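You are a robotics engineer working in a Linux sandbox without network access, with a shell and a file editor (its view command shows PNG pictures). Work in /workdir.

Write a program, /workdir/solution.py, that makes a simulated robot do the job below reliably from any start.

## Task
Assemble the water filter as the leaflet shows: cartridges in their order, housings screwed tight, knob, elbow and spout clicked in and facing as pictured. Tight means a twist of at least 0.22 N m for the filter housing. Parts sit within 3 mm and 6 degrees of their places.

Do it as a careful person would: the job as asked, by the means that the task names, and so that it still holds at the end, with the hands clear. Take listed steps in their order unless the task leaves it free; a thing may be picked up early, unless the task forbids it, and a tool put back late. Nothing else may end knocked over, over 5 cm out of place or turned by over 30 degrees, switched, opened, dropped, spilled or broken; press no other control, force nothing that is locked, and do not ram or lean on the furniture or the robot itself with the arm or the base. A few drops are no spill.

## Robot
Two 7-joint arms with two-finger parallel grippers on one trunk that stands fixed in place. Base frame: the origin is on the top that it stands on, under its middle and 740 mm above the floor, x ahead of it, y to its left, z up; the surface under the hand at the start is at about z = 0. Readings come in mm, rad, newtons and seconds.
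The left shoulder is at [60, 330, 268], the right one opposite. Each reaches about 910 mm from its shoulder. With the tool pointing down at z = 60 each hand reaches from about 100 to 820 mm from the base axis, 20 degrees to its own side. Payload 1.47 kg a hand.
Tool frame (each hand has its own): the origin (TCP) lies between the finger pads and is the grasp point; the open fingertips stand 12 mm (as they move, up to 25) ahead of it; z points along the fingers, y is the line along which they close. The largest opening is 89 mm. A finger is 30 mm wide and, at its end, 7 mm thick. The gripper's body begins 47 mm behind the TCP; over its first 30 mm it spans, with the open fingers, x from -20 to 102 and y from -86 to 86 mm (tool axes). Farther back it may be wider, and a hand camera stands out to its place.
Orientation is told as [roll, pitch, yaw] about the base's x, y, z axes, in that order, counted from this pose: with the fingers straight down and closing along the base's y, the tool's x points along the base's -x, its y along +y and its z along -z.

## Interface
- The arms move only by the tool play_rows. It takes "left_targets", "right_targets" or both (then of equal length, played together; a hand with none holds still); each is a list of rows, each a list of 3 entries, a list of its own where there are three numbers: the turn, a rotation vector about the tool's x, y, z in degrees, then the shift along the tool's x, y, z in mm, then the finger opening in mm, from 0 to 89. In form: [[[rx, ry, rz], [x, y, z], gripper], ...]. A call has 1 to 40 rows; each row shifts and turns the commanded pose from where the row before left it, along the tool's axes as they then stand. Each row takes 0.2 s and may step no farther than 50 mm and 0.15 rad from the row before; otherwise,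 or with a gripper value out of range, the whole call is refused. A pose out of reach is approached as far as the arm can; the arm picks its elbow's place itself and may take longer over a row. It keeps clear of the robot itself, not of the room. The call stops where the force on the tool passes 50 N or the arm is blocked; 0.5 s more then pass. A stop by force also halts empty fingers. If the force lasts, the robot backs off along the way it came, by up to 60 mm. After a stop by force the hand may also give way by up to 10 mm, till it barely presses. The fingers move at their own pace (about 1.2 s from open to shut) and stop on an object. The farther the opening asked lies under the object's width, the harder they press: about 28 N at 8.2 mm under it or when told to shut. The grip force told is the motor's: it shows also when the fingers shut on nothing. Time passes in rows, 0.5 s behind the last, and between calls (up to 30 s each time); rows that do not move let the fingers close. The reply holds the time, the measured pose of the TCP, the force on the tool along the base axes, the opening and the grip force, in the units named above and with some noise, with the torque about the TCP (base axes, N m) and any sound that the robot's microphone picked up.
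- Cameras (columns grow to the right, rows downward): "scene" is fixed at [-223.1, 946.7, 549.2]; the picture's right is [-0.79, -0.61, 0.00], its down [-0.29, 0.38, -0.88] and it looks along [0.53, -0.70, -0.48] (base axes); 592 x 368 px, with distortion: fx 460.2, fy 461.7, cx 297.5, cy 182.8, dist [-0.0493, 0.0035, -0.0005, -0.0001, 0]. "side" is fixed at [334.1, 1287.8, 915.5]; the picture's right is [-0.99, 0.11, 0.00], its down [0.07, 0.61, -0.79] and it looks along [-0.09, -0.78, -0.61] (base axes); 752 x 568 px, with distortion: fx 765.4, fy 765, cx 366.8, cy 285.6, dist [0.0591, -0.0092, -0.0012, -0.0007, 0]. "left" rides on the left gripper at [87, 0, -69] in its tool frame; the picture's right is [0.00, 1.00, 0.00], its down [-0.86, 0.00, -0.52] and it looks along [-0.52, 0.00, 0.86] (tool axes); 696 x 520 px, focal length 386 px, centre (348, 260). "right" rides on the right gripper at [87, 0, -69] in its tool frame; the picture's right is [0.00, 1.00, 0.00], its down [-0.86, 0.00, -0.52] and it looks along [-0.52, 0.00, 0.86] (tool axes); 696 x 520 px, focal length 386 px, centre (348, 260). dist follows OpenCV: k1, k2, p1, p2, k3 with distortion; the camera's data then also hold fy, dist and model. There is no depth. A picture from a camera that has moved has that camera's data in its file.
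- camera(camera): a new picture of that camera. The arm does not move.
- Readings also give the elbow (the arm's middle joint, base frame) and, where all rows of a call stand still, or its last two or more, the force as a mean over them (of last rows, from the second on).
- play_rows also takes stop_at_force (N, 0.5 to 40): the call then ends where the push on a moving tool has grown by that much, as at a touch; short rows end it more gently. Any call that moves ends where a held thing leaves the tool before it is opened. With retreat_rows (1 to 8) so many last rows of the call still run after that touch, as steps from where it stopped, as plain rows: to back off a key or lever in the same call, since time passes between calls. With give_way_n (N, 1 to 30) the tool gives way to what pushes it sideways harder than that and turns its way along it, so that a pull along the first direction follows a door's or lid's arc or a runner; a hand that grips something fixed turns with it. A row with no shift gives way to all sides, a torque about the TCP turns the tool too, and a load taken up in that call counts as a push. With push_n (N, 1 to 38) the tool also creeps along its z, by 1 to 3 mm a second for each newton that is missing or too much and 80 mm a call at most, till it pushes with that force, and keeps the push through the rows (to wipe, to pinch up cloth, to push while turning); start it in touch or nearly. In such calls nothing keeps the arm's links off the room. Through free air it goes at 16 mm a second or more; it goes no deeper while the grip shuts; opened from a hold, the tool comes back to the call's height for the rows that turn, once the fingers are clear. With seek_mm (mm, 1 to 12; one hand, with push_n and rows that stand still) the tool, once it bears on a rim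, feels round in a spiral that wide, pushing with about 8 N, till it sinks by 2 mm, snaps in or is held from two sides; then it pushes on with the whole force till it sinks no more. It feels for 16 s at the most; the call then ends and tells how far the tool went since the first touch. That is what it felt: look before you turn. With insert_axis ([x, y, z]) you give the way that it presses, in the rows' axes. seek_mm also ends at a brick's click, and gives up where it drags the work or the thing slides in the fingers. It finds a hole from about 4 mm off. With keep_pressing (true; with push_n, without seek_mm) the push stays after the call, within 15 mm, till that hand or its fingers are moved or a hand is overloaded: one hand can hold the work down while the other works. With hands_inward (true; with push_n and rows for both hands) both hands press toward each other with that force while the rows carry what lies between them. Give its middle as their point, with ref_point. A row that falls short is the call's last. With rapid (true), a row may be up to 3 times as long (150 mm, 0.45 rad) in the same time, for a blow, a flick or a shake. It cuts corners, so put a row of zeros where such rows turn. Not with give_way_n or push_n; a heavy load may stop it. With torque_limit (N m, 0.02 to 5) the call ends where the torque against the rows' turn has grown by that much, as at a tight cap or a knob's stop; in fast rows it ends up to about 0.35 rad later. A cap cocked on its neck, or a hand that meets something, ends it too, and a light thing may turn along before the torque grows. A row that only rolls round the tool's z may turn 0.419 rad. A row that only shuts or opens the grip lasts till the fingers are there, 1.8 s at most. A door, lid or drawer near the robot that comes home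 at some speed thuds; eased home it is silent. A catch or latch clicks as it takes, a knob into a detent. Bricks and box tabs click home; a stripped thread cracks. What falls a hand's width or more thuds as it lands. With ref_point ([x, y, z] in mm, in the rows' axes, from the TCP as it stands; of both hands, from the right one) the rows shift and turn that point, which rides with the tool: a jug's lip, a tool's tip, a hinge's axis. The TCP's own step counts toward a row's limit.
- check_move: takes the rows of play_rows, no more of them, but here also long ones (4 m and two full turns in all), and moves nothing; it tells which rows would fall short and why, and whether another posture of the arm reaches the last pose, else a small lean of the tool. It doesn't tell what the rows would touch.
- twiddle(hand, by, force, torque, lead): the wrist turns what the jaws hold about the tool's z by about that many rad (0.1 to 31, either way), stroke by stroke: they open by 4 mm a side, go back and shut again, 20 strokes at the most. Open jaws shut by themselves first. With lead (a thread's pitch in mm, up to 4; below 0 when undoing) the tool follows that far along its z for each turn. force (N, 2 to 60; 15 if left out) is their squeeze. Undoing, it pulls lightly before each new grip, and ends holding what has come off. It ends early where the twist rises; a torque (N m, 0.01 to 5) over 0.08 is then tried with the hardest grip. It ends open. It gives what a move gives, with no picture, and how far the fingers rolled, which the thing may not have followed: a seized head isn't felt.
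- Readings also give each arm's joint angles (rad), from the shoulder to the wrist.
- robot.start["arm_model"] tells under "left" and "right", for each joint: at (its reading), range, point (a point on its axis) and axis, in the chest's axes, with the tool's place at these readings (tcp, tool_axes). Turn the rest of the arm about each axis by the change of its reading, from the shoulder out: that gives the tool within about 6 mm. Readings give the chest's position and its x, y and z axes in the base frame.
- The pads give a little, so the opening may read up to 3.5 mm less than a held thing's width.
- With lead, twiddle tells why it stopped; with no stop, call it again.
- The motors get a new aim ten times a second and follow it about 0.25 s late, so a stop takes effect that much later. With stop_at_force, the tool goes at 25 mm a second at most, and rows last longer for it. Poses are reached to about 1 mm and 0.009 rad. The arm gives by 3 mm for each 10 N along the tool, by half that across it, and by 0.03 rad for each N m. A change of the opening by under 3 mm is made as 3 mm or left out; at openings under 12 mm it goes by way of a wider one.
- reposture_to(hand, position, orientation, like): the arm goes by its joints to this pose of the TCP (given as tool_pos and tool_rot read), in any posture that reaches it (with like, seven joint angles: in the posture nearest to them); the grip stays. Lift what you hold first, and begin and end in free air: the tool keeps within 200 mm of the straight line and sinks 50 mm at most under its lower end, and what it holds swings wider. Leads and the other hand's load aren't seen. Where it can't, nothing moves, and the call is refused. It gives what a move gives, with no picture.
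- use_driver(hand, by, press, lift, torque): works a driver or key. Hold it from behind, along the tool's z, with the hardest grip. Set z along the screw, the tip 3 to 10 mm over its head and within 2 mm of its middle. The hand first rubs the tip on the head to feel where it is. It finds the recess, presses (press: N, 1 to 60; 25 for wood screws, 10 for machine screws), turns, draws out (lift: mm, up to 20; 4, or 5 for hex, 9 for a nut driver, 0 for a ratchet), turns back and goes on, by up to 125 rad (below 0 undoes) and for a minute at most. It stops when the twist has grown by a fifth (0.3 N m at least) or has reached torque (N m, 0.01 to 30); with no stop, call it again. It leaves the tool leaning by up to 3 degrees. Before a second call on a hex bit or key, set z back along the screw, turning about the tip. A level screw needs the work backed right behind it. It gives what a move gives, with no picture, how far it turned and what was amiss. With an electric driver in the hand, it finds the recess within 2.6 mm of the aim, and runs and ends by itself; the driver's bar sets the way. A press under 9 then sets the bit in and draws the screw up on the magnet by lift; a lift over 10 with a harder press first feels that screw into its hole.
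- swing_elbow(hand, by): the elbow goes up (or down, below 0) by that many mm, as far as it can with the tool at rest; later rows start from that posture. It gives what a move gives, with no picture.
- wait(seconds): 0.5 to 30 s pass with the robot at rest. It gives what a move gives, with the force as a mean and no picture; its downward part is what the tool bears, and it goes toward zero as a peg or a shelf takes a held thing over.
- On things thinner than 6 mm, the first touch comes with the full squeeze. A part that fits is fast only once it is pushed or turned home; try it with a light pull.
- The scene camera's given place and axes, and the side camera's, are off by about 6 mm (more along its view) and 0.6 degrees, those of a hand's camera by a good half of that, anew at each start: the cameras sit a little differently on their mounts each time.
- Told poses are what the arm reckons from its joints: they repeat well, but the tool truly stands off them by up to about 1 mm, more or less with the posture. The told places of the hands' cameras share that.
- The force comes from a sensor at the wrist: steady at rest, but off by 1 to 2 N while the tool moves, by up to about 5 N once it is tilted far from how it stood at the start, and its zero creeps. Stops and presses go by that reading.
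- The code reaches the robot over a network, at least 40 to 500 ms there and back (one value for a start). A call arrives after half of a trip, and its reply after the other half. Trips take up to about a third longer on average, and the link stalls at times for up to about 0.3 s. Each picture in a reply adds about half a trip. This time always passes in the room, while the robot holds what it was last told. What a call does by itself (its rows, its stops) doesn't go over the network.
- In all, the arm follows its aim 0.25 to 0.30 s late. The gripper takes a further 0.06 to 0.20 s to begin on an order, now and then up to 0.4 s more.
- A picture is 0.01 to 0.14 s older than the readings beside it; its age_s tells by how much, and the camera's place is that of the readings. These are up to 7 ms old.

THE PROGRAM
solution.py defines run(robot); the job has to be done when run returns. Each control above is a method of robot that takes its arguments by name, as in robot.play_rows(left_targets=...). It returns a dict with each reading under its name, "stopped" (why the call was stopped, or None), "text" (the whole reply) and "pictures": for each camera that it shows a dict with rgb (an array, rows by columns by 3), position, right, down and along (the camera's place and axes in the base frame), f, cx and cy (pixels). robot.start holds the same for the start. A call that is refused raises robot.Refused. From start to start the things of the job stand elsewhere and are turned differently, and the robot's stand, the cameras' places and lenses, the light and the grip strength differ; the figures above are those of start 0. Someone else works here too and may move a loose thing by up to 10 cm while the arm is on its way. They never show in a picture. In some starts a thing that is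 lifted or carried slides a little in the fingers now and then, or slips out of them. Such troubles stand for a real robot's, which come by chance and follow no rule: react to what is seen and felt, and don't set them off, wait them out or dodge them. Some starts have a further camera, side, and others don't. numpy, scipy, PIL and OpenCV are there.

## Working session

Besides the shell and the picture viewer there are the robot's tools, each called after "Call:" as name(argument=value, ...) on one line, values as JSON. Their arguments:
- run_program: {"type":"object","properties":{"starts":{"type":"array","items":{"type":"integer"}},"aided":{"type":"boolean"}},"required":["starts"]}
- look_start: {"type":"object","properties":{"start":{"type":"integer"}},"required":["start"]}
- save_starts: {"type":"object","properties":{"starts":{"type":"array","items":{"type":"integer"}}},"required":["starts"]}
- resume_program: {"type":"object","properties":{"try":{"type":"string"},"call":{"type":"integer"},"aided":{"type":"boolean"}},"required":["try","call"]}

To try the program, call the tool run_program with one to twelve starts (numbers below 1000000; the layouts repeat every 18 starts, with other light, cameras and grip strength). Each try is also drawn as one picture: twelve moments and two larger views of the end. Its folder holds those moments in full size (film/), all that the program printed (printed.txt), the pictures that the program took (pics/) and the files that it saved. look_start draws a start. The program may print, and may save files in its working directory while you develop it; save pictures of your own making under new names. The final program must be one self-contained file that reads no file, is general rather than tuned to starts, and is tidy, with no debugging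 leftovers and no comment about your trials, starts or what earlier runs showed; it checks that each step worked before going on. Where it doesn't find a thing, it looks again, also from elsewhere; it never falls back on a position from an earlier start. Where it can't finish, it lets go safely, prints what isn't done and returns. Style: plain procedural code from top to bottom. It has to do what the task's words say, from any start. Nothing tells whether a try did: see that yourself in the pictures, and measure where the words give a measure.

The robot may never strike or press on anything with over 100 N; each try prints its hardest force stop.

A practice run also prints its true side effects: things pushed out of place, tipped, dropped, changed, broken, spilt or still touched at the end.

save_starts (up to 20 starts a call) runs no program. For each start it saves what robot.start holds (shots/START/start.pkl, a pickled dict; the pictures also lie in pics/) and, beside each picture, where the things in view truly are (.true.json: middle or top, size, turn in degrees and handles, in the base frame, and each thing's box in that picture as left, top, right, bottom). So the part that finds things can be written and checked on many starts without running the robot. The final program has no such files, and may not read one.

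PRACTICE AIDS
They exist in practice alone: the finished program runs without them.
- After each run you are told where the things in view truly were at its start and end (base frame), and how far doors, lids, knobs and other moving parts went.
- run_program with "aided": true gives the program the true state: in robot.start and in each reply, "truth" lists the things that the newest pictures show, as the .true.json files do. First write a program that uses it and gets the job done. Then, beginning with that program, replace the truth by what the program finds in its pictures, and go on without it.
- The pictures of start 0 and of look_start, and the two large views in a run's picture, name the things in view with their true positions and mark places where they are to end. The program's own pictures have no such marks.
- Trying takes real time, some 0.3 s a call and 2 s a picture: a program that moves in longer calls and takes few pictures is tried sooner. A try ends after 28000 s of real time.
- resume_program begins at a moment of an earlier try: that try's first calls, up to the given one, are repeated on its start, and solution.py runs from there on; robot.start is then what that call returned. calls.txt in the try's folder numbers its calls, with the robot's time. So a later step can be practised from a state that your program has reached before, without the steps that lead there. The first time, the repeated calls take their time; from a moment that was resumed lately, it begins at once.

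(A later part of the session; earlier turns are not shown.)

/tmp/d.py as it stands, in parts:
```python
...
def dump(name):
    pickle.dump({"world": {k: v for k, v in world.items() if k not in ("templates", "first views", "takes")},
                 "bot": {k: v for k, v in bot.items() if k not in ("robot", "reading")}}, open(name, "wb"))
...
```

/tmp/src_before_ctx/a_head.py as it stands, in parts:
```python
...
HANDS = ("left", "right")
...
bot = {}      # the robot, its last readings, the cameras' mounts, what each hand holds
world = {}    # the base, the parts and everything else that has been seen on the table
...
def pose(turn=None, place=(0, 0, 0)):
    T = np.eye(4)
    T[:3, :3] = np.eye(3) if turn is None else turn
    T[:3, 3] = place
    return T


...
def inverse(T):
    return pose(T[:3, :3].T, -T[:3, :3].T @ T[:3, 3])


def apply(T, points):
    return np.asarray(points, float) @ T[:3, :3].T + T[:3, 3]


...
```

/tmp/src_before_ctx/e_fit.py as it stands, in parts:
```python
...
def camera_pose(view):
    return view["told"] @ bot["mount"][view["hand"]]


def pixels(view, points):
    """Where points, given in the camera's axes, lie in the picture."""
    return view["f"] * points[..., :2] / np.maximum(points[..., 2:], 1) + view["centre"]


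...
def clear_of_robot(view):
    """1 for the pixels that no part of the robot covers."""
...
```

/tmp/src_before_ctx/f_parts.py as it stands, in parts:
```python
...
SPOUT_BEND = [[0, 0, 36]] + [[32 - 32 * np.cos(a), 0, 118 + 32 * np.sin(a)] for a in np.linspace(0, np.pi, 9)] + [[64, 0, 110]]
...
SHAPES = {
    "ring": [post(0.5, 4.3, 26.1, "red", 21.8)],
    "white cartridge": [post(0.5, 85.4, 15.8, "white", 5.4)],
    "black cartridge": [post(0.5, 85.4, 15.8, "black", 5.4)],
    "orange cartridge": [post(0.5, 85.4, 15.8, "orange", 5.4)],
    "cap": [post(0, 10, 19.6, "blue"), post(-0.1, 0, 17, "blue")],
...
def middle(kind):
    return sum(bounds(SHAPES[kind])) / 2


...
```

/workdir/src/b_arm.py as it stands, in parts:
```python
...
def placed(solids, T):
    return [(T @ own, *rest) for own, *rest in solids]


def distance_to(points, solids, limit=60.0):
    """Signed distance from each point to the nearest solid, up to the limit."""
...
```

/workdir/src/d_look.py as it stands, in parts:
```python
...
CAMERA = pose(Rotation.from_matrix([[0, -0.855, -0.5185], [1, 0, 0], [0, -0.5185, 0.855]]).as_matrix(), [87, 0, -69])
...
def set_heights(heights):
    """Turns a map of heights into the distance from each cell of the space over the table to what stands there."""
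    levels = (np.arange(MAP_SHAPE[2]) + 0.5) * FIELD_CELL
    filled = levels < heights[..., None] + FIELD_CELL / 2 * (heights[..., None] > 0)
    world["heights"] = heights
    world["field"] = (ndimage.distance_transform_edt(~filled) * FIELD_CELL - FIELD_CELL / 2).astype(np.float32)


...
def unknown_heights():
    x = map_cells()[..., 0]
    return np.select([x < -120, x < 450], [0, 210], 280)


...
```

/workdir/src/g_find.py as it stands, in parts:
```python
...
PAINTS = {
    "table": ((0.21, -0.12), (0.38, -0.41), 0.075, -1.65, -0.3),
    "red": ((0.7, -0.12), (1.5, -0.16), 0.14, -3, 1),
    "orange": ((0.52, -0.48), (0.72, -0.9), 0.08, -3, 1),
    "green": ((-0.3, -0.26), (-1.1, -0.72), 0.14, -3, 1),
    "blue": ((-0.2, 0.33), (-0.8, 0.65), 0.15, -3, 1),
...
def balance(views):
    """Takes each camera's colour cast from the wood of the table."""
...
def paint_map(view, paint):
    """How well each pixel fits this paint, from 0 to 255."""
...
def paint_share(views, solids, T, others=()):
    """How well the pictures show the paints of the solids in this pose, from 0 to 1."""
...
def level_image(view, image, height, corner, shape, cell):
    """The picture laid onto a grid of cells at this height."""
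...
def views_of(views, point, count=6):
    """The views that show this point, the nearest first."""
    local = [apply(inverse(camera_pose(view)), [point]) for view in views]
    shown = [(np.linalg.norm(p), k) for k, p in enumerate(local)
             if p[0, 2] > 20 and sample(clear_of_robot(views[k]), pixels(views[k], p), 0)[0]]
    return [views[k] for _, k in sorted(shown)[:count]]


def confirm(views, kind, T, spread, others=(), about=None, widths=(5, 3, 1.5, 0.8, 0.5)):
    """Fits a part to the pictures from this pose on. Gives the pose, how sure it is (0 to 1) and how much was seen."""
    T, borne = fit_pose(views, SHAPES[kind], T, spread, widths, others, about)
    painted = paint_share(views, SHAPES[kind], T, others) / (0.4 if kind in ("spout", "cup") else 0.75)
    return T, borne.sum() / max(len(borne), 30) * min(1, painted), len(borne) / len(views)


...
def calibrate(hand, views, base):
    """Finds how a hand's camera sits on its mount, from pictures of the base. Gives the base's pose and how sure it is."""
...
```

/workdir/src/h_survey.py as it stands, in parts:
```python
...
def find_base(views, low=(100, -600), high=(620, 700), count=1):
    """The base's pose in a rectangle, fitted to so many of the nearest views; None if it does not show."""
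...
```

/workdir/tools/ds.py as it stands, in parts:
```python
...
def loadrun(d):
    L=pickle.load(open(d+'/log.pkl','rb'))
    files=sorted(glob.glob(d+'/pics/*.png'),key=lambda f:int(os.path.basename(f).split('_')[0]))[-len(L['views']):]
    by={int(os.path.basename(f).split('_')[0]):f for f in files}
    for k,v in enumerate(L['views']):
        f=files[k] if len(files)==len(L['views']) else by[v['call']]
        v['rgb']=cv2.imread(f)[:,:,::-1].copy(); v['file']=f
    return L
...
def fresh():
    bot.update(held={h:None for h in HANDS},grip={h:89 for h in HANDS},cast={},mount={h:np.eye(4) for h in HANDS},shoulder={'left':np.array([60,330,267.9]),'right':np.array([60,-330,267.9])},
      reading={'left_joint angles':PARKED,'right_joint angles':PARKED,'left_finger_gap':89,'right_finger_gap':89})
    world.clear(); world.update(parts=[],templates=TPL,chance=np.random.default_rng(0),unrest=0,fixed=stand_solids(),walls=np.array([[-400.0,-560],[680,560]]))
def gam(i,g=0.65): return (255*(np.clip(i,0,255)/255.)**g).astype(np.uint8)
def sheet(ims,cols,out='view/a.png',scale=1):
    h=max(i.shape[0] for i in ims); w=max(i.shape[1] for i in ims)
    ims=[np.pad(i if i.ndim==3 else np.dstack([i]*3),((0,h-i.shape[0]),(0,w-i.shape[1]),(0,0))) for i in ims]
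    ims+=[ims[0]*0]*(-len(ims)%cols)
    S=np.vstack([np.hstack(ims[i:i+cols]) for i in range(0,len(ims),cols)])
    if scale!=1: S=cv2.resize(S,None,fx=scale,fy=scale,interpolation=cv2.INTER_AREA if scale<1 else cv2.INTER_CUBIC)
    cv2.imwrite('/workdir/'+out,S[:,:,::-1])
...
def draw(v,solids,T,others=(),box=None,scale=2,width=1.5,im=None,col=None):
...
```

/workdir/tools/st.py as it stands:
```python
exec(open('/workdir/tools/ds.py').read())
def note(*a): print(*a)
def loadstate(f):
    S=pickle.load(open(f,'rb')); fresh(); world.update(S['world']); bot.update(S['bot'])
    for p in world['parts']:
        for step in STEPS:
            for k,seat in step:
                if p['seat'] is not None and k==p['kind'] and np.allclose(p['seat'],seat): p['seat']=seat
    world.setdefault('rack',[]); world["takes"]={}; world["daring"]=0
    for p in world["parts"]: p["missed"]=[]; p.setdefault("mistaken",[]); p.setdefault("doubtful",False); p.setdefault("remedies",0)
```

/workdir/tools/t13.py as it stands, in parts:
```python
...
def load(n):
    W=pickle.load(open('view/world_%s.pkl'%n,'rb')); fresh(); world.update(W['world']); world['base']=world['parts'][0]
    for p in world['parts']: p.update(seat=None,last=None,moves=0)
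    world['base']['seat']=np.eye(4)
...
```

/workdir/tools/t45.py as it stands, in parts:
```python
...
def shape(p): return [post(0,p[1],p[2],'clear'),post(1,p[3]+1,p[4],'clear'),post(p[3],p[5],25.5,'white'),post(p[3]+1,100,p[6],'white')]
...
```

```bash
cd /workdir; cp solution.py /workdir/dev/final_038.py; ls runs/038_start136 runs/038_start136/pics | head -20; ls runs/038_start136/pics | wc -l; grep -n "left the tool" runs/038_start136/calls.txt | cut -c1-200; head -5 runs/038_start136/calls.txt | cut -c1-300; cat tools/pics.py; cat tools/t52.py tools/t53.py
```

```text
runs/038_start136:
calls.txt
film
film.png
pics
printed.txt
solution.py

runs/038_start136/pics:
000_left.json
000_left.png
000_right.json
000_right.png
000_scene.json
000_scene.png
000_side.json
000_side.png
009_right.json
009_right.png
014_left.json
736
1 4.0 s reposture_to
2 5.6 s reposture_to
3 7.5 s reposture_to
4 9.5 s reposture_to
5 10.8 s reposture_to
# pics.py run call,call,... [cols] [scale]
import sys,glob,cv2,numpy as np,os
d='/workdir/runs/'+sys.argv[1]; fs={int(os.path.basename(f).split('_')[0]):f for f in glob.glob(d+'/pics/*.png')}
import pickle
L=pickle.load(open(d+'/log.pkl','rb')); files=[fs[k] for k in sorted(fs)][-len(L['views']):]
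calls=[v['call'] for v in L['views']]
ims=[]
for c in map(int,sys.argv[2].split(',')):
    k=max(i for i,x in enumerate(calls) if x<=c); im=cv2.imread(files[k]); im=(255*(im/255.)**0.75).astype(np.uint8)
    cv2.putText(im,str(calls[k]),(5,25),0,0.9,(0,255,255),2); ims.append(im)
cols=int(sys.argv[3]) if len(sys.argv)>3 else 3; sc=float(sys.argv[4]) if len(sys.argv)>4 else 0.65
ims+=[ims[0]*0]*(-len(ims)%cols)
S=np.vstack([np.hstack(ims[i:i+cols]) for i in range(0,len(ims),cols)])
cv2.imwrite('/workdir/view/a.png',cv2.resize(S,None,fx=sc,fy=sc,interpolation=cv2.INTER_AREA))
# t52.py run state kind x y from to: what find() makes of the views between two calls
exec(open('/workdir/tools/st.py').read())
d='/workdir/runs/'+sys.argv[1]; kind=sys.argv[3]; at=np.array([float(sys.argv[4]),float(sys.argv[5]),13])
L=loadrun(d); views=[v for v in L['views'] if int(sys.argv[6])<=v['call']<=int(sys.argv[7])]; old=[v for v in L['views'] if v['tag']=='survey']
loadstate(d+'/state_%s.pkl'%sys.argv[2])
known=[s for p in world['parts'] if p['kind']!=kind or p['seat'] is not None for s in solids_of(p)]
found=find(views,kind,at[:2]-220,at[:2]+220,known,4)
for s,T in found:
    c=apply(T,middle(kind)); print('%.2f'%s,c.round(),'up %.2f'%T[2,2],'paint %.2f'%paint_share(views_of(views,c),SHAPES[kind],T),'before %.2f'%paint_share(views_of(old,c),SHAPES[kind],T))
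if found:
    T=min(found,key=lambda f:np.linalg.norm(apply(f[1],middle(kind))-at))[1]
    if np.linalg.norm((apply(T,middle(kind))-at)[:2])<40: at=apply(T,middle(kind))
    else: T=None
else: T=None
ims=[]; R=int(sys.argv[8]) if len(sys.argv)>8 else 30
for v in views:
    p=apply(inverse(camera_pose(v)),[at]); u=pixels(v,p)[0].round().astype(int)
    if p[0,2]>20 and 0<u[0]<696 and 0<u[1]<520:
        k=200/(2*R); crop=lambda x: cv2.resize(np.pad(x,((R,R),(R,R),(0,0)))[u[1]:u[1]+2*R,u[0]:u[0]+2*R],(200,200),interpolation=cv2.INTER_CUBIC)
        im=crop(gam(v['rgb'])); pm=crop(np.dstack([paint_map(v,SHAPES[kind][-1 if kind=='spout' else 0][3])]*3))
        if T is not None:
            C=inverse(camera_pose(v))@T; eye=inverse(C)[:3,3]; pts,_=edges_of(SHAPES[kind],eye,2); pts=pts[~hidden(eye,pts,SHAPES[kind])]
            for q in (pixels(v,apply(C,pts))-u+R+.5)*k: cv2.circle(pm,tuple(q.astype(int)),1,(255,0,0),-1); cv2.circle(im,tuple(q.astype(int)),0,(0,255,0),-1)
        ims.append(np.vstack([im,pm]))
sheet(ims[:7],7,scale=1)
# t53.py run state kind x y from to: set the part's pose from the views, then plan
import sys; A=sys.argv[1:]; sys.argv[1:]=['lib']
exec(open('/workdir/tools/t50.py').read())
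d='/workdir/runs/'+A[0]; kind=A[2]; at=np.array([float(A[3]),float(A[4]),13])
L=loadrun(d); views=[v for v in L['views'] if int(A[5])<=v['call']<=int(A[6])]
loadstate(d+'/state_%s.pkl'%A[1]); world['in doubt']=False
if len(A)>7: exec(A[7])
p=min([p for p in loose_parts() if p['kind']==kind],key=lambda p:np.linalg.norm(centre_of(p)-at))
s,T=find(views,kind,at[:2]-100,at[:2]+100,other_solids(p,9999),1)[0]; p['pose']=T; print(s,centre_of(p),T[2,:3].round(2))
pickle.dump({'world':{k:v for k,v in world.items() if k!='templates'},'bot':bot},open('/tmp/stuck0.pkl','wb'))
MOST_TROUBLES=3; assemble(); print(OUT)
```

View /workdir/runs/038_start136/film.png

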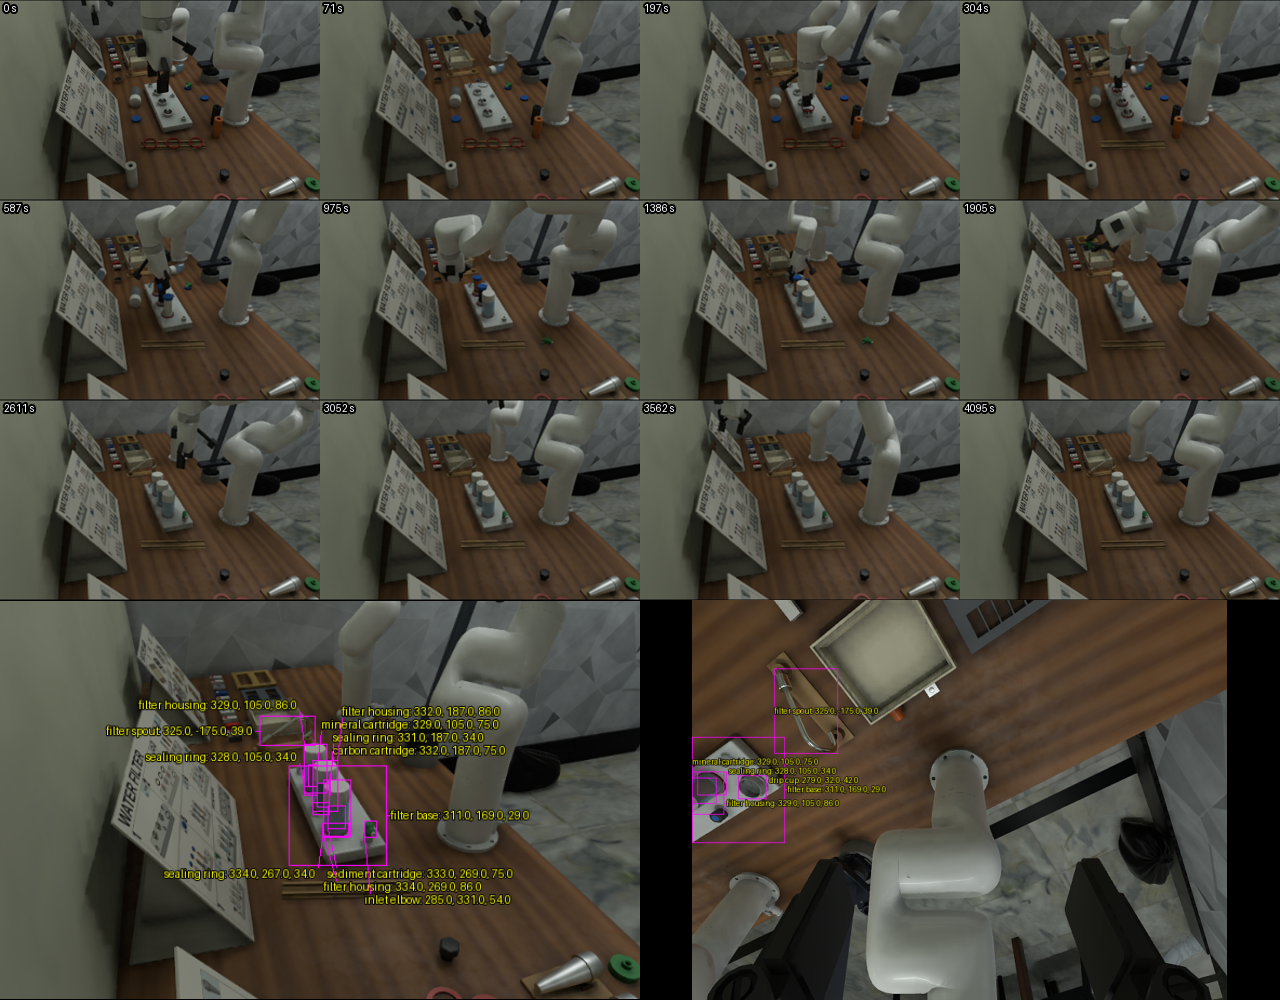

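```bash
cd /workdir && cat runs/038_start136/pics/014_left.json; echo; cat tools/st.py; cat tools/t50.py; grep -n "^1[0-9][0-9][0-9] " runs/038_start136/calls.txt | awk '{print $4}' | uniq -c | head -0; ls runs/038_start136/pics/*.png | sed 's/.*\///' | tr '\n' ' ' | cut -c1-6000 | tr ' ' '\n' | awk -F_ '$1>1000 && $1<1400' | tr '\n' ' '
```

```text
{"position": [370.1, 131.1, 429.9], "right": [-0.708, -0.7062, 0.0045], "down": [-0.7062, 0.708, -0.0001], "along": [-0.0031, -0.0032, -1.0], "f": 385.8, "cx": 348.0, "cy": 260.0, "age_s": 0.032}
exec(open('/workdir/tools/ds.py').read())
def note(*a): print(*a)
def loadstate(f):
    S=pickle.load(open(f,'rb')); fresh(); world.update(S['world']); bot.update(S['bot'])
    for p in world['parts']:
        for step in STEPS:
            for k,seat in step:
                if p['seat'] is not None and k==p['kind'] and np.allclose(p['seat'],seat): p['seat']=seat
    world.setdefault('rack',[]); world["takes"]={}; world["daring"]=0
    for p in world["parts"]: p["missed"]=[]; p.setdefault("mistaken",[]); p.setdefault("doubtful",False); p.setdefault("remedies",0)
# t50.py state kind x y rest(U/I/R) [yaw]: plan to the end from a state with one part put elsewhere
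src=open('/workdir/tools/t31.py').read(); exec(src[:src.index('for s in map')])
sys.argv.append('-v')
def trial(state,kind,x,y,rest,yaw=0):
    loadstate(state); world['in doubt']=False
    p=[p for p in loose_parts() if p['kind']==kind][0]
    turn={'U':UPRIGHT,'I':INVERTED,'R':ROLLED,'A':spin(X,90),'B':spin(X,-90)}[rest]
    p['pose']=resting_at(kind,turn,np.array([x,y]))[int(yaw)//15]
    if room_gap(centre_of(p)[None],np.array([bounds(SHAPES[kind])[1][1]]),p)<0 or overlaps(kind,p['pose'],world['fixed']+other_solids(p)): return None
    keep=STEPS[:]; k=[i for i,s in enumerate(STEPS) if any(kk==kind for kk,_ in s)][0]
    STEPS[:]=[[(kk,s) for kk,s in STEPS[k] if kk==kind and all(q['seat'] is not s for q in world['parts'])]]
    OUT.clear(); t=time.time()
    import io,contextlib
    with contextlib.redirect_stdout(io.StringIO()): assemble()
    ok=p['seat'] is not None; STEPS[:]=keep
    print(kind,rest,x,y,yaw,'OK' if ok else 'FAIL','%.0fs'%(time.time()-t),' | '.join(OUT),flush=True)
    if not ok: pickle.dump({'world':{k:v for k,v in world.items() if k!='templates'},'bot':bot},open('/tmp/stuck0.pkl','wb'))
    return ok
if sys.argv[1]!='lib':
    trial(sys.argv[1],sys.argv[2],float(sys.argv[3]),float(sys.argv[4]),sys.argv[5],float(sys.argv[6]) if sys.argv[6]!='-v' else 0)
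1003_right.png 1007_left.png 1028_left.png 1031_left.png 1034_left.png 1037_left.png 1041_left.png 1044_left.png 1047_left.png 1050_left.png 1053_left.png 1056_left.png 1059_left.png 1062_left.png 1065_left.png 1068_left.png 1071_left.png 1074_left.png 1077_left.png 1080_left.png 1084_right.png 1087_right.png 1090_right.png 1094_left.png 1097_left.png 1101_left.png 1105_left.png 1108_left.png 1111_left.png 1114_left.png 1117_left.png 1120_left.png 1124_right.png 1127_right.png 1130_right.png 1134_left.png 1137_left.png 1171_left.png 1175_left.png 1179_left.png 1182_left.png 1185_left.png 1188_left.png 1191_left.png 1259_left.png 1262_left.png 1265_left.png 1269_left.png 1272_left.png 1275_left.png 1278_left.png 1281_left.png 1285_left.png 1288_left.png 1292_right.png 1295_right.png 1299_right.png 1303_left.png 1306_left.png 1309_left.png 1312_left.png 1315_left.png 1318_left.png 1321_left.png 1324_left.png 1327_left.png 1331_right.png 1334_right.png 1337_right.png 1341_right.png 1363_right.png 1366_right.png 1370_left.png 1373_left.png 1376_left.png 1379_left.png 
```

```bash
cd /workdir && cat tools/ds.py; cat > tools/fv.py <<'EOF'
# views of a final-build run, rebuilt from its pictures
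exec(open('/workdir/tools/st.py').read())
def finalviews(d,lo=0,hi=99999):
    out=[]
    for f in sorted(glob.glob('/workdir/runs/'+d+'/pics/*.png'),key=lambda f:int(os.path.basename(f).split('_')[0])):
        n,h=os.path.basename(f)[:-4].split('_'); n=int(n)
        if n==0 or not lo<=n<=hi: continue
        j=json.load(open(f[:-3]+'json')); told=pose(Rotation.from_matrix(np.c_[j['right'],j['down'],j['along']]).as_matrix(),j['position'])
        out.append({'hand':h,'rgb':cv2.imread(f)[...,::-1].copy(),'told':told,'f':j['f'],'centre':np.array([j['cx'],j['cy']])-0.5,'tool':told@inverse(CAMERA),'joints':{},'gap':89,'call':n})
    return out
EOF
cat > /tmp/a.py <<'EOF'
exec(open('/workdir/tools/fv.py').read())
fresh()
V=finalviews('038_start136',1150,1500); at=np.array([325,-175,39.]); ims=[]
near=sorted(V,key=lambda v:np.linalg.norm(v['told'][:3,3]-at))
for v in near:
    p=apply(inverse(camera_pose(v)),[at]); u=pixels(v,p)[0].round().astype(int)
    if p[0,2]>20 and 100<u[0]<596 and 100<u[1]<420:
        R=140; im=np.pad(gam(v['rgb']),((R,R),(R,R),(0,0)))[u[1]:u[1]+2*R,u[0]:u[0]+2*R].copy(); im=cv2.resize(im,(420,420),interpolation=cv2.INTER_CUBIC)
        cv2.putText(im,str(v['call']),(5,25),0,0.8,(255,255,0),2); ims.append(im)
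sheet(ims[:6],3,scale=1)
EOF
python /tmp/a.py
```

```text
import sys,glob,pickle,time,os,json
import numpy as np
np.set_printoptions(precision=2,suppress=True,linewidth=200)
for f in sorted(glob.glob('/workdir/src/[a-z]_*.py')): exec(compile(open(f).read(),f,'exec'))
def loadrun(d):
    L=pickle.load(open(d+'/log.pkl','rb'))
    files=sorted(glob.glob(d+'/pics/*.png'),key=lambda f:int(os.path.basename(f).split('_')[0]))[-len(L['views']):]
    by={int(os.path.basename(f).split('_')[0]):f for f in files}
    for k,v in enumerate(L['views']):
        f=files[k] if len(files)==len(L['views']) else by[v['call']]
        v['rgb']=cv2.imread(f)[:,:,::-1].copy(); v['file']=f
    return L
TPL={}
def fresh():
    bot.update(held={h:None for h in HANDS},grip={h:89 for h in HANDS},cast={},mount={h:np.eye(4) for h in HANDS},shoulder={'left':np.array([60,330,267.9]),'right':np.array([60,-330,267.9])},
      reading={'left_joint angles':PARKED,'right_joint angles':PARKED,'left_finger_gap':89,'right_finger_gap':89})
    world.clear(); world.update(parts=[],templates=TPL,chance=np.random.default_rng(0),unrest=0,fixed=stand_solids(),walls=np.array([[-400.0,-560],[680,560]]))
def gam(i,g=0.65): return (255*(np.clip(i,0,255)/255.)**g).astype(np.uint8)
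def sheet(ims,cols,out='view/a.png',scale=1):
    h=max(i.shape[0] for i in ims); w=max(i.shape[1] for i in ims)
    ims=[np.pad(i if i.ndim==3 else np.dstack([i]*3),((0,h-i.shape[0]),(0,w-i.shape[1]),(0,0))) for i in ims]
    ims+=[ims[0]*0]*(-len(ims)%cols)
    S=np.vstack([np.hstack(ims[i:i+cols]) for i in range(0,len(ims),cols)])
    if scale!=1: S=cv2.resize(S,None,fx=scale,fy=scale,interpolation=cv2.INTER_AREA if scale<1 else cv2.INTER_CUBIC)
    cv2.imwrite('/workdir/'+out,S[:,:,::-1])
RUNS=['/workdir/runs/013_start0']+sorted(glob.glob('/workdir/runs/015_start*'),key=lambda s:int(s.split('start')[-1]))
def truth0(L):
    T={}
    for v in L['views']:
        if v['tag'] in('survey','cal'):
            for t in v['truth']: T[(t['name'],tuple(np.round(np.array(t['centre'])/4)))]=t
    out=[]
    for t in T.values():
        if not any(o['name']==t['name'] and np.linalg.norm(np.subtract(o['centre'],t['centre']))<5 for o in out): out.append(t)
    return out
def draw(v,solids,T,others=(),box=None,scale=2,width=1.5,im=None,col=None):
    C=inverse(camera_pose(v))@T
    P,pl,ac,st=find_edges(v,solids,C,others,width); uv=pixels(v,apply(C,P))
    if im is None:
        im=gam(v['rgb']); im=np.where(clear_of_robot(v)[...,None],im,im//2+np.array([0,40,40],np.uint8)).astype(np.uint8)
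        im=cv2.resize(im,None,fx=scale,fy=scale,interpolation=cv2.INTER_CUBIC)
    for q,p,s in zip(uv,pl,st):
        good=np.linalg.norm(q-p)<0.9 and s>0.025
        cv2.circle(im,tuple((((q+.5)*scale-.5)*16).astype(int).tolist()),12,col or((0,255,0) if good else (255,0,0)),-1,cv2.LINE_AA,4)
    if box:
        c=(uv.mean(0) if len(uv) else pixels(v,C[:3,3]))*scale; im=cv2.getRectSubPix(im,(box,box),(float(c[0]),float(c[1])))
    return im
KIND={'sealing ring':'ring','sediment cartridge':'white cartridge','carbon cartridge':'black cartridge','mineral cartridge':'orange cartridge','cartridge cap':'cap','filter housing':'housing','drip cup':'cup','inlet elbow':'elbow','filter spout':'spout','filter base':'base'}
def tposes(t):
    k=KIND[t['name']]; c=np.array(t['centre'],float); y=t['yaw']; z0=t['foot_top_z'][0]
    if k=='base': return [pose(spin(Z,y+90),[*c[:2],0])]
    if k=='spout': R=spin(Z,y-90); return [pose(R,[*(c-30*R[:,0])[:2],10])]
    if k=='elbow':
        out=[]
        for s in (1,-1):
          for f in (0,180):
            x=spin(Z,y+f)@X; z=s*np.cross(Z,x); R=np.c_[x,np.cross(z,x),z]; out.append(pose(R,c+[0,0,.3]-R@[8.75,0,6.25]))
        return out
    if t['tilt']>60:
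        R=spin(Z,y)@spin(Y,90); return [pose(R,[*(c-R[:,2]*t['size'][2]/2)[:2],{'housing':25.5}.get(k,15.6)])]
    return [pose(None,[*c[:2],11 if k=='ring' else 0])]
def setcal(d):
    x,B=pickle.load(open('/workdir/view/cal.pkl','rb'))[d]
    for k,h in enumerate(HANDS): bot['mount'][h]=small_move(x[6*k:6*k+6])
    return B
```

View /workdir/view/a.png

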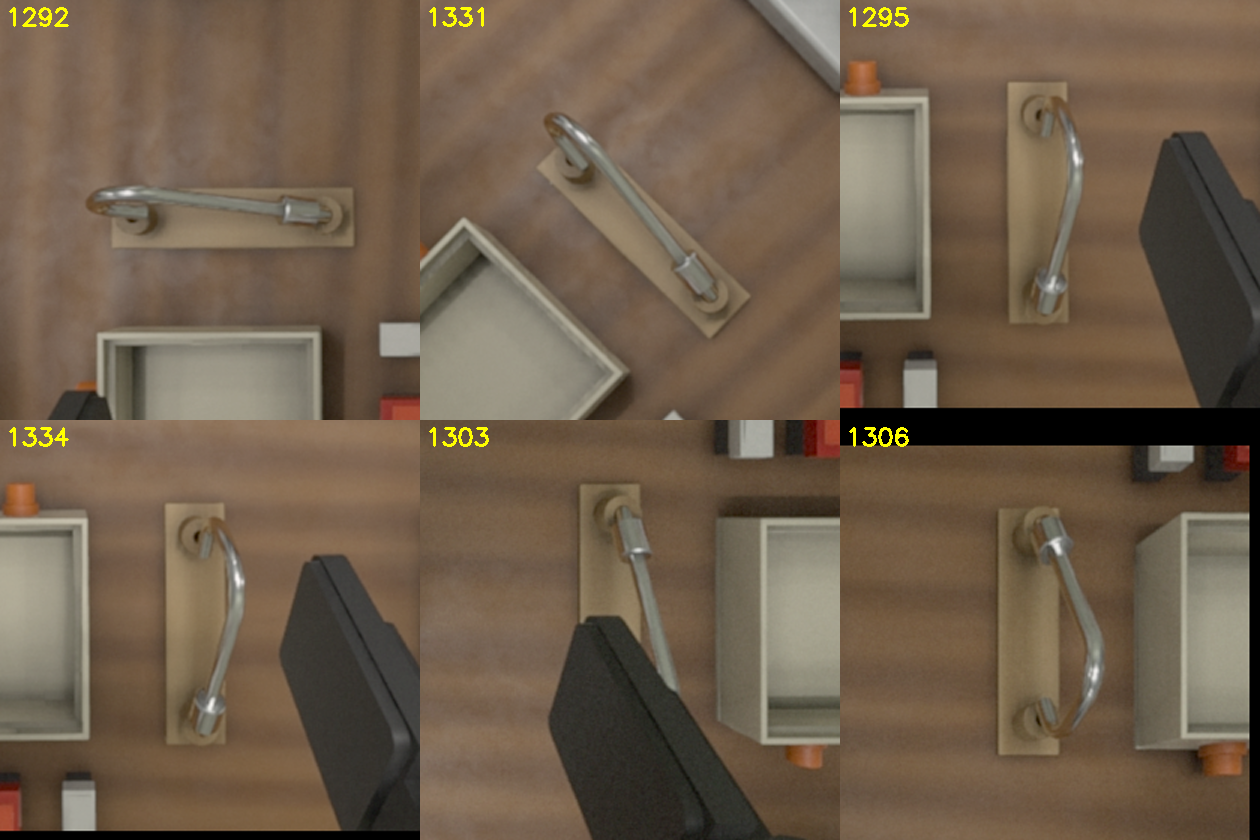

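```bash
cd /workdir && for d in runs/03[0-7]*; do grep -q "spout slipped\|DROP spout" $d/printed.txt && { echo "== $d"; grep -n -A14 "DROP spout\|spout slipped" $d/printed.txt | grep -v "seated?\|ring?" | cut -c1-170 | head -9; ls $d | grep state_ | sed 's/state_//;s/.pkl//' | sort -n | tail -4 | tr '\n' ' '; echo; }; done
```

```text
== runs/037_start111
262:#848 t1745 DROP spout
263:the spout slipped out of the right hand
271-#903 t1824 look_again spout 4 0.16 [-1.3 -0.1 -1.7] 1.42
272-the spout is not where it was
1038 1043 1087 1110 
== runs/037_start112
320:#1083 t2227 DROP spout
321:the spout slipped out of the right hand
329-#1148 t2322 look_again spout 4 0.56 [-0.2 0.2 1.8] 1.92
330-no hand can get at the spout
331-no hand can get at the spout
332-no hand can get at the spout
333-no hand can get at the spout
334-no hand can get at the spout
335-no hand can get at the spout
1000 1018 1044 1070 
```

```bash
cd /workdir && cat > /tmp/mk.py <<'EOF'
exec(open('/workdir/tools/fv.py').read())
import copy
cases={}
fresh(); set_heights(unknown_heights())
V=finalviews('038_start136',1,135); balance(V); base=find_base(V); print(len(V),base[:3,3])
for h in HANDS:
    base,s=calibrate(h,V,base); print(h,s)
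W=finalviews('038_start136',1200,1400)
print([(v['call'],v['told'][:3,3].round().tolist()) for v in W][:22])
at=np.array([325,-175,39.])
pickle.dump({'views':W,'mount':dict(bot['mount']),'cast':dict(bot['cast']),'base':base,'at':at},open('/workdir/view/sp136.pkl','wb'))
for r,st,a,b in (('037_start111',1110,848,1000),('037_start112',1070,1083,1160)):
    L=loadrun('/workdir/runs/'+r); S=pickle.load(open('/workdir/runs/%s/state_%d.pkl'%(r,st),'rb'))
    W=[v for v in L['views'] if a<=v['call']<=b]
    t=[t for v in W for t in v['truth'] if t['name']=='filter spout'][0]; print(r,t,[(v['call'],v['told'][:3,3].round().tolist()) for v in W][:14])
    pickle.dump({'views':W,'mount':S['bot']['mount'],'cast':S['bot']['cast'],'base':S['world']['base']['pose'],'at':np.array(t['centre'],float)},open('/workdir/view/sp%s.pkl'%r[-3:],'wb'))
EOF
time python /tmp/mk.py
```

```text
Traceback (most recent call last):
  File "/tmp/mk.py", line 5, in <module>
    V=finalviews('038_start136',1,135); balance(V); base=find_base(V); print(len(V),base[:3,3])
                                                                                    ~~~~^^^^^^
TypeError: 'NoneType' object is not subscriptable

real	0m2.307s
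user	0m2.320s
sys	0m0.134s
```

```bash
cd /workdir && sed -i 's/base=find_base(V); print(len(V),base\[:3,3\])/base=pose(spin(Z,-2),[312,169,0])/; s/V=finalviews(.038_start136.,1,135)/V=finalviews("038_start136",1,105); print([(v["call"],v["hand"][0],v["gap"]) for v in V])/' /tmp/mk.py && time python /tmp/mk.py
```

```text
[(9, 'r', 89), (14, 'l', 89), (18, 'l', 89), (22, 'l', 89), (25, 'l', 89), (29, 'l', 89), (33, 'l', 89), (36, 'l', 89), (40, 'l', 89), (44, 'l', 89), (48, 'l', 89), (52, 'l', 89), (58, 'l', 89), (63, 'l', 89), (66, 'l', 89), (71, 'l', 89), (76, 'r', 89), (80, 'r', 89), (84, 'r', 89), (90, 'r', 89), (94, 'r', 89), (99, 'r', 89), (102, 'r', 89)]
left 0.836466649497811
right 0.8519744098830796
[(1259, [183.0, 294.0, 430.0]), (1262, [422.0, 12.0, 431.0]), (1265, [139.0, 67.0, 430.0]), (1269, [613.0, 59.0, 430.0]), (1272, [406.0, 300.0, 431.0]), (1275, [133.0, 344.0, 430.0]), (1278, [626.0, 325.0, 430.0]), (1281, [366.0, 581.0, 431.0]), (1285, [123.0, 533.0, 430.0]), (1288, [632.0, 533.0, 430.0]), (1292, [411.0, -218.0, 430.0]), (1295, [197.0, -255.0, 430.0]), (1299, [641.0, -218.0, 431.0]), (1303, [407.0, 33.0, 431.0]), (1306, [186.0, 45.0, 430.0]), (1309, [607.0, 74.0, 431.0]), (1312, [378.0, 327.0, 430.0]), (1315, [141.0, 284.0, 430.0]), (1318, [612.0, 286.0, 430.0]), (1321, [408.0, 554.0, 430.0]), (1324, [174.0, 559.0, 430.0]), (1327, [662.0, 532.0, 430.0])]
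037_start111 {'name': 'filter spout', 'centre': [343.0, -301.0, 16.0], 'size': [21.0, 81.0, 155.0], 'yaw': 109.0, 'tilt': 73, 'foot_top_z': [-39.0, 71.0]} [(852, [426.0, 167.0, 310.0]), (855, [187.0, 167.0, 310.0]), (858, [187.0, -74.0, 310.0]), (861, [427.0, -73.0, 310.0]), (864, [391.0, -315.0, 430.0]), (867, [272.0, -235.0, 430.0]), (870, [272.0, -395.0, 430.0]), (873, [507.0, 176.0, 272.0]), (876, [310.0, 93.0, 272.0]), (879, [228.0, -105.0, 272.0]), (882, [311.0, -303.0, 272.0]), (885, [508.0, -385.0, 272.0]), (888, [706.0, -302.0, 272.0]), (893, [628.0, 16.0, 302.0])]
037_start112 {'name': 'filter spout', 'centre': [255.0, -421.0, 21.0], 'size': [21.0, 81.0, 155.0], 'yaw': -93.0, 'tilt': 90, 'foot_top_z': [-8.0, 49.0]} [(1087, [392.0, 50.0, 310.0]), (1090, [152.0, 50.0, 310.0]), (1093, [152.0, -191.0, 310.0]), (1096, [392.0, -191.0, 310.0]), (1099, [390.0, -444.0, 430.0]), (1102, [270.0, -365.0, 430.0]), (1105, [270.0, -524.0, 430.0]), (1108, [534.0, -421.0, 254.0]), (1111, [452.0, -222.0, 253.0]), (1114, [254.0, -140.0, 254.0]), (1117, [57.0, -222.0, 253.0]), (1122, [-26.0, -420.0, 253.0]), (1125, [56.0, -618.0, 253.0]), (1129, [255.0, -700.0, 254.0])]
real	0m8.261s
user	0m9.023s
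sys	0m0.664s
```

```bash
cd /workdir && cat > /tmp/tube.py <<'EOF'
def tube_poses(views, low, high, known, count):
    """Poses of the spout, however it leans, in which its tube runs along a thin, bright line in all pictures."""
    cell, chance = 3.0, np.random.default_rng(0)
    corner = np.r_[np.array(low) - 60, -cell]
    grid = (corner[:2], tuple(np.ceil((np.array(high) + 60 - corner[:2]) / cell).astype(int)), cell)
    thin = [cv2.morphologyEx(paint_map(view, "chrome"), cv2.MORPH_TOPHAT, np.ones((29, 29))) * clear_of_robot(view) for view in views]
    layers = []
    for height in (np.arange(64) - 0.5) * cell:
        total, seen = (sum(level_image(view, image, height, *grid).astype(np.float32) for view, image in zip(views, images))
                       for images in (thin, map(clear_of_robot, views)))
        layers.append((total / 255 / np.maximum(seen, 2.5)) ** 2 * (height > 0))
    volume = np.dstack(layers)
    line = np.vstack([np.arange(3, 118, 9)[:, None] * Z, SPOUT_BEND[1:]]) - 75 * Z

    def merits(volume, turns, places):
        cells = (places[..., None, :] + line @ np.swapaxes(turns, -1, -2) - corner) / cell
        return volume[tuple(np.moveaxis(np.clip(cells.astype(int), 0, np.array(volume.shape) - 1), -1, 0))].mean(-1)

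    peaks = np.argwhere((volume == ndimage.maximum_filter(volume, 3)) & (volume > 0.05))
    places = corner + (peaks[np.argsort(-volume[tuple(peaks.T)])[:2000]] + 0.5) * cell
    places = places[distance_to(places, known) > 4][:300]
    turns, wide = Rotation.random(6000, chance).as_matrix(), ndimage.maximum_filter(volume, 4)
    turns = np.array([turns[merits(wide, turns, place).argmax()] for place in places])
    for spread in np.geomspace(8, 1, 30):
        turns = Rotation.from_rotvec(chance.normal(0, spread / 60, (40 * len(places), 3)) * (np.arange(40 * len(places)) >= len(places))[:, None]).as_matrix().reshape(40, -1, 3, 3) @ turns
        places = places + chance.normal(0, spread / 2, (40, *places.shape)) * (np.arange(40) > 0)[:, None, None]
        m = merits(volume, turns, places); best = m.argmax(0), np.arange(places.shape[1])
        turns, places, m = turns[best], places[best], m[best]
    found = []
    for k in np.argsort(-m):
        T = pose(turns[k], places[k]) @ pose(None, -75 * Z)
        if all(abs(apply(T - other, SPOUT_BEND)).max() > 8 for other in found):
            found.append(T); MERIT.append(m[k])
    return found[:count]
EOF
cat > /tmp/a.py <<'EOF'
exec(open('/workdir/tools/fv.py').read()); exec(open('/tmp/tube.py').read())
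rows=[]
for name,calls in (('136',(1292,1295,1303)),('111',(864,867,870)),('112',(1099,1102,1105))):
    fresh(); C=pickle.load(open('/workdir/view/sp%s.pkl'%name,'rb')); bot.update(mount=C['mount'],cast=C['cast']); at=C['at']
    V=[v for v in C['views'] if v['call'] in calls]; MERIT=[]
    known=placed(SHAPES['base'],C['base'])+world['fixed']
    t=time.time(); P=tube_poses(V,at[:2]-220,at[:2]+220,known,6); print(name,'%.1fs'%(time.time()-t)); res=[]
    for T,m in zip(P,MERIT):
        F,s,n=confirm(views_of(V,apply(T,middle('spout'))),'spout',T,[3,3,3,8,8,8],known)
        print('  %.2f'%m,apply(T,middle('spout')).round(),T[2,:3],'-> %.2f'%s,int(n),apply(F,middle('spout')).round(),F[2,:3]); res.append(((s-.25)*n,F))
    F=max(res,key=lambda r:r[0])[1]
    for v in V:
        rows.append(draw(v,SHAPES['spout'],F,box=300,scale=1.5))
        u=pixels(v,apply(inverse(camera_pose(v)),[apply(F,middle('spout'))]))[0]
    rows.append(cv2.resize(cv2.getRectSubPix(cv2.morphologyEx(paint_map(v, "chrome"), cv2.MORPH_TOPHAT, np.ones((29, 29))),(200,200),tuple(map(float,u))),(300,300)))
sheet(rows,4)
EOF
python /tmp/a.py
```

```text
136 1.8s
  0.72 [ 335. -169.   32.] [-0.77 -0.15  0.62] -> 0.51 131 [ 333. -169.   33.] [-0.77 -0.12  0.62]
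  0.70 [ 326. -170.   38.] [-0.77 -0.14  0.62] -> 0.49 133 [ 326. -171.   38.] [-0.79 -0.08  0.61]
  0.68 [ 343. -169.   29.] [-0.75 -0.19  0.64] -> 0.50 119 [ 343. -169.   28.] [-0.79 -0.15  0.6 ]
  0.67 [ 328. -172.   41.] [-0.85 -0.08  0.53] -> 0.45 135 [ 329. -173.   41.] [-0.87 -0.01  0.5 ]
  0.67 [ 353. -184.   91.] [0.79 0.23 0.57] -> 0.60 122 [ 354. -183.   90.] [0.79 0.27 0.55]
  0.64 [ 348. -183.   89.] [0.85 0.25 0.45] -> 0.62 120 [ 350. -182.   91.] [0.83 0.27 0.49]
111 2.0s
  0.85 [ 454. -512.   37.] [-0.51 -0.35  0.79] -> 0.30 102 [ 454. -512.   37.] [-0.55 -0.34  0.76]
  0.85 [ 462. -506.   40.] [-0.4  -0.47  0.79] -> 0.37 100 [ 463. -506.   41.] [-0.45 -0.47  0.76]
  0.85 [ 450. -511.   38.] [-0.52 -0.27  0.81] -> 0.25 103 [ 449. -511.   39.] [-0.5  -0.26  0.83]
  0.84 [ 467. -510.   33.] [-0.43 -0.46  0.78] -> 0.36 97 [ 467. -512.   33.] [-0.43 -0.48  0.76]
  0.84 [ 460. -510.   32.] [-0.48 -0.38  0.79] -> 0.23 98 [ 459. -510.   30.] [-0.52 -0.33  0.79]
  0.82 [ 249. -434.   28.] [-0.97  0.16  0.18] -> 0.52 133 [ 251. -435.   28.] [-0.97  0.07  0.24]
112 1.9s
  0.82 [ 203. -580.   37.] [ 0.94 -0.3   0.13] -> 0.49 99 [ 201. -581.   39.] [ 0.95 -0.3   0.13]
  0.75 [ 195. -571.   19.] [-0.73  0.3   0.61] -> 0.51 102 [ 196. -573.   18.] [-0.71  0.29  0.64]
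  0.73 [ 197. -575.   14.] [-0.81  0.17  0.56] -> 0.45 103 [ 197. -574.   14.] [-0.8   0.22  0.56]
  0.68 [ 191. -583.   12.] [-0.72  0.3   0.62] -> 0.45 93 [ 193. -583.   11.] [-0.66  0.3   0.69]
  0.66 [ 196. -569.    5.] [-0.66  0.18  0.73] -> 0.40 97 [ 194. -570.    5.] [-0.65  0.21  0.73]
  0.63 [ 196. -569.   -2.] [-0.62  0.13  0.78] -> 0.42 100 [ 196. -569.   -3.] [-0.61  0.06  0.79]
```

View /workdir/view/a.png

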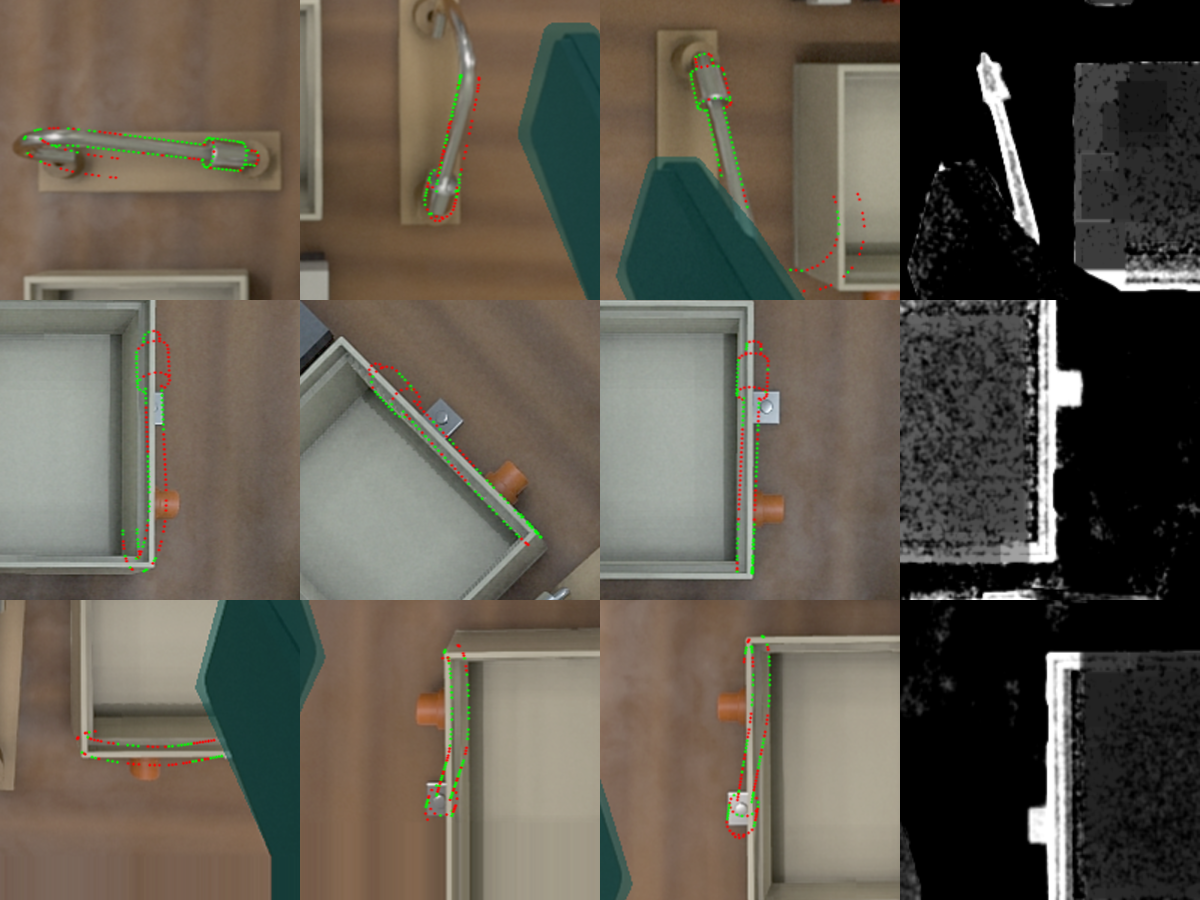

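```bash
cd /workdir && cat >> /tmp/mk.py <<'EOF'
C=pickle.load(open('/workdir/view/sp136.pkl','rb')); C['first']=[{k:x for k,x in v.items() if k not in PAINTS} for v in V]; C['views']=finalviews('038_start136',1200,1915); pickle.dump(C,open('/workdir/view/sp136.pkl','wb'))
print([(v['call'],v['told'][:3,3].round().tolist()) for v in C['views'] if v['told'][2,3]<400 and np.linalg.norm(v['told'][:2,3]-C['at'][:2])<200])
for r in ('037_start111','037_start112'):
    f='/workdir/view/sp%s.pkl'%r[-3:]; C=pickle.load(open(f,'rb')); L=loadrun('/workdir/runs/'+r); C['first']=[v for v in L['views'] if v['tag']=='survey']
    C['views']=[v for v in L['views'] if v['call']>=C['views'][0]['call']]; pickle.dump(C,open(f,'wb'))
    print([(v['call'],v['told'][:3,3].round().tolist()) for v in C['views'] if v['told'][2,3]<400 and np.linalg.norm(v['told'][:2,3]-C['at'][:2])<200][:8])
EOF
python /tmp/mk.py | tail -3
cat > /tmp/b.py <<'EOF'
exec(open('/workdir/tools/fv.py').read()); exec(open('/tmp/tube.py').read())
rows=[]
fresh(); C=pickle.load(open('/workdir/view/sp136.pkl','rb')); bot.update(mount=C['mount'],cast=C['cast']); at=C['at']
V=views_of(C['views'],at,40); V=[V[0]]+[v for k,v in enumerate(V) if k and min(np.linalg.norm(v['told'][:3,3]-w['told'][:3,3]) for w in V[:k])>100]; V=V[:6]; MERIT=[]
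print([v['call'] for v in V])
known=placed(SHAPES['base'],C['base'])+world['fixed']
P=tube_poses(V,at[:2]-120,at[:2]+120,known,6); res=[]
for T,m in zip(P,MERIT):
    F,s,n=confirm(V,'spout',T,[3,3,3,8,8,8],known)
    print('  %.2f'%m,apply(T,middle('spout')).round(),T[2,:3],'-> %.2f'%s,int(n),apply(F,middle('spout')).round(),F[2,:3],paint_share(V,SHAPES['spout'],F)); res.append(((s-.25)*n,F))
F=max(res,key=lambda r:r[0])[1]
for v in V: rows.append(draw(v,SHAPES['spout'],F,box=400,scale=2))
sheet(rows,3)
EOF
python /tmp/b.py
```

```text
[(1341, [242.0, -221.0, 338.0]), (1498, [269.0, -187.0, 307.0]), (1527, [192.0, -265.0, 338.0]), (1757, [197.0, -134.0, 338.0]), (1865, [343.0, -205.0, 338.0])]
[(882, [311.0, -303.0, 272.0]), (885, [508.0, -385.0, 272.0]), (900, [388.0, -225.0, 302.0]), (955, [468.0, -172.0, 301.0]), (958, [228.0, -172.0, 302.0]), (961, [227.0, -413.0, 302.0]), (964, [468.0, -412.0, 302.0]), (1029, [461.0, -177.0, 281.0])]
[(1137, [375.0, -300.0, 283.0]), (1140, [177.0, -342.0, 333.0]), (1143, [134.0, -541.0, 283.0]), (1148, [374.0, -541.0, 283.0])]
[1865, 1440, 1262, 1871, 1306, 1563]
  0.72 [ 323. -176.   44.] [-0.84  0.07  0.54] -> 0.62 104 [ 323. -175.   41.] [-0.84  0.09  0.54] 0.687060334731195
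  0.56 [ 330. -153.   97.] [ 0.64 -0.62  0.46] -> 0.31 97 [ 329. -153.   99.] [ 0.65 -0.6   0.47] 0.5813051606451891
  0.56 [ 341. -153.   89.] [ 0.57 -0.65  0.5 ] -> 0.37 94 [ 343. -152.   87.] [ 0.56 -0.66  0.51] 0.5716690161903538
  0.53 [ 318. -200.   93.] [0.43 0.77 0.46] -> 0.23 110 [ 317. -199.   93.] [0.42 0.78 0.46] 0.5392627450980392
  0.53 [ 348. -185.   29.] [-0.81 -0.25 -0.52] -> 0.33 139 [ 348. -182.   31.] [-0.84 -0.24 -0.49] 0.41502034776174596
  0.52 [ 349. -189.   32.] [-0.73 -0.44 -0.53] -> 0.36 137 [ 347. -186.   33.] [-0.76 -0.42 -0.5 ] 0.4856706035240607
```

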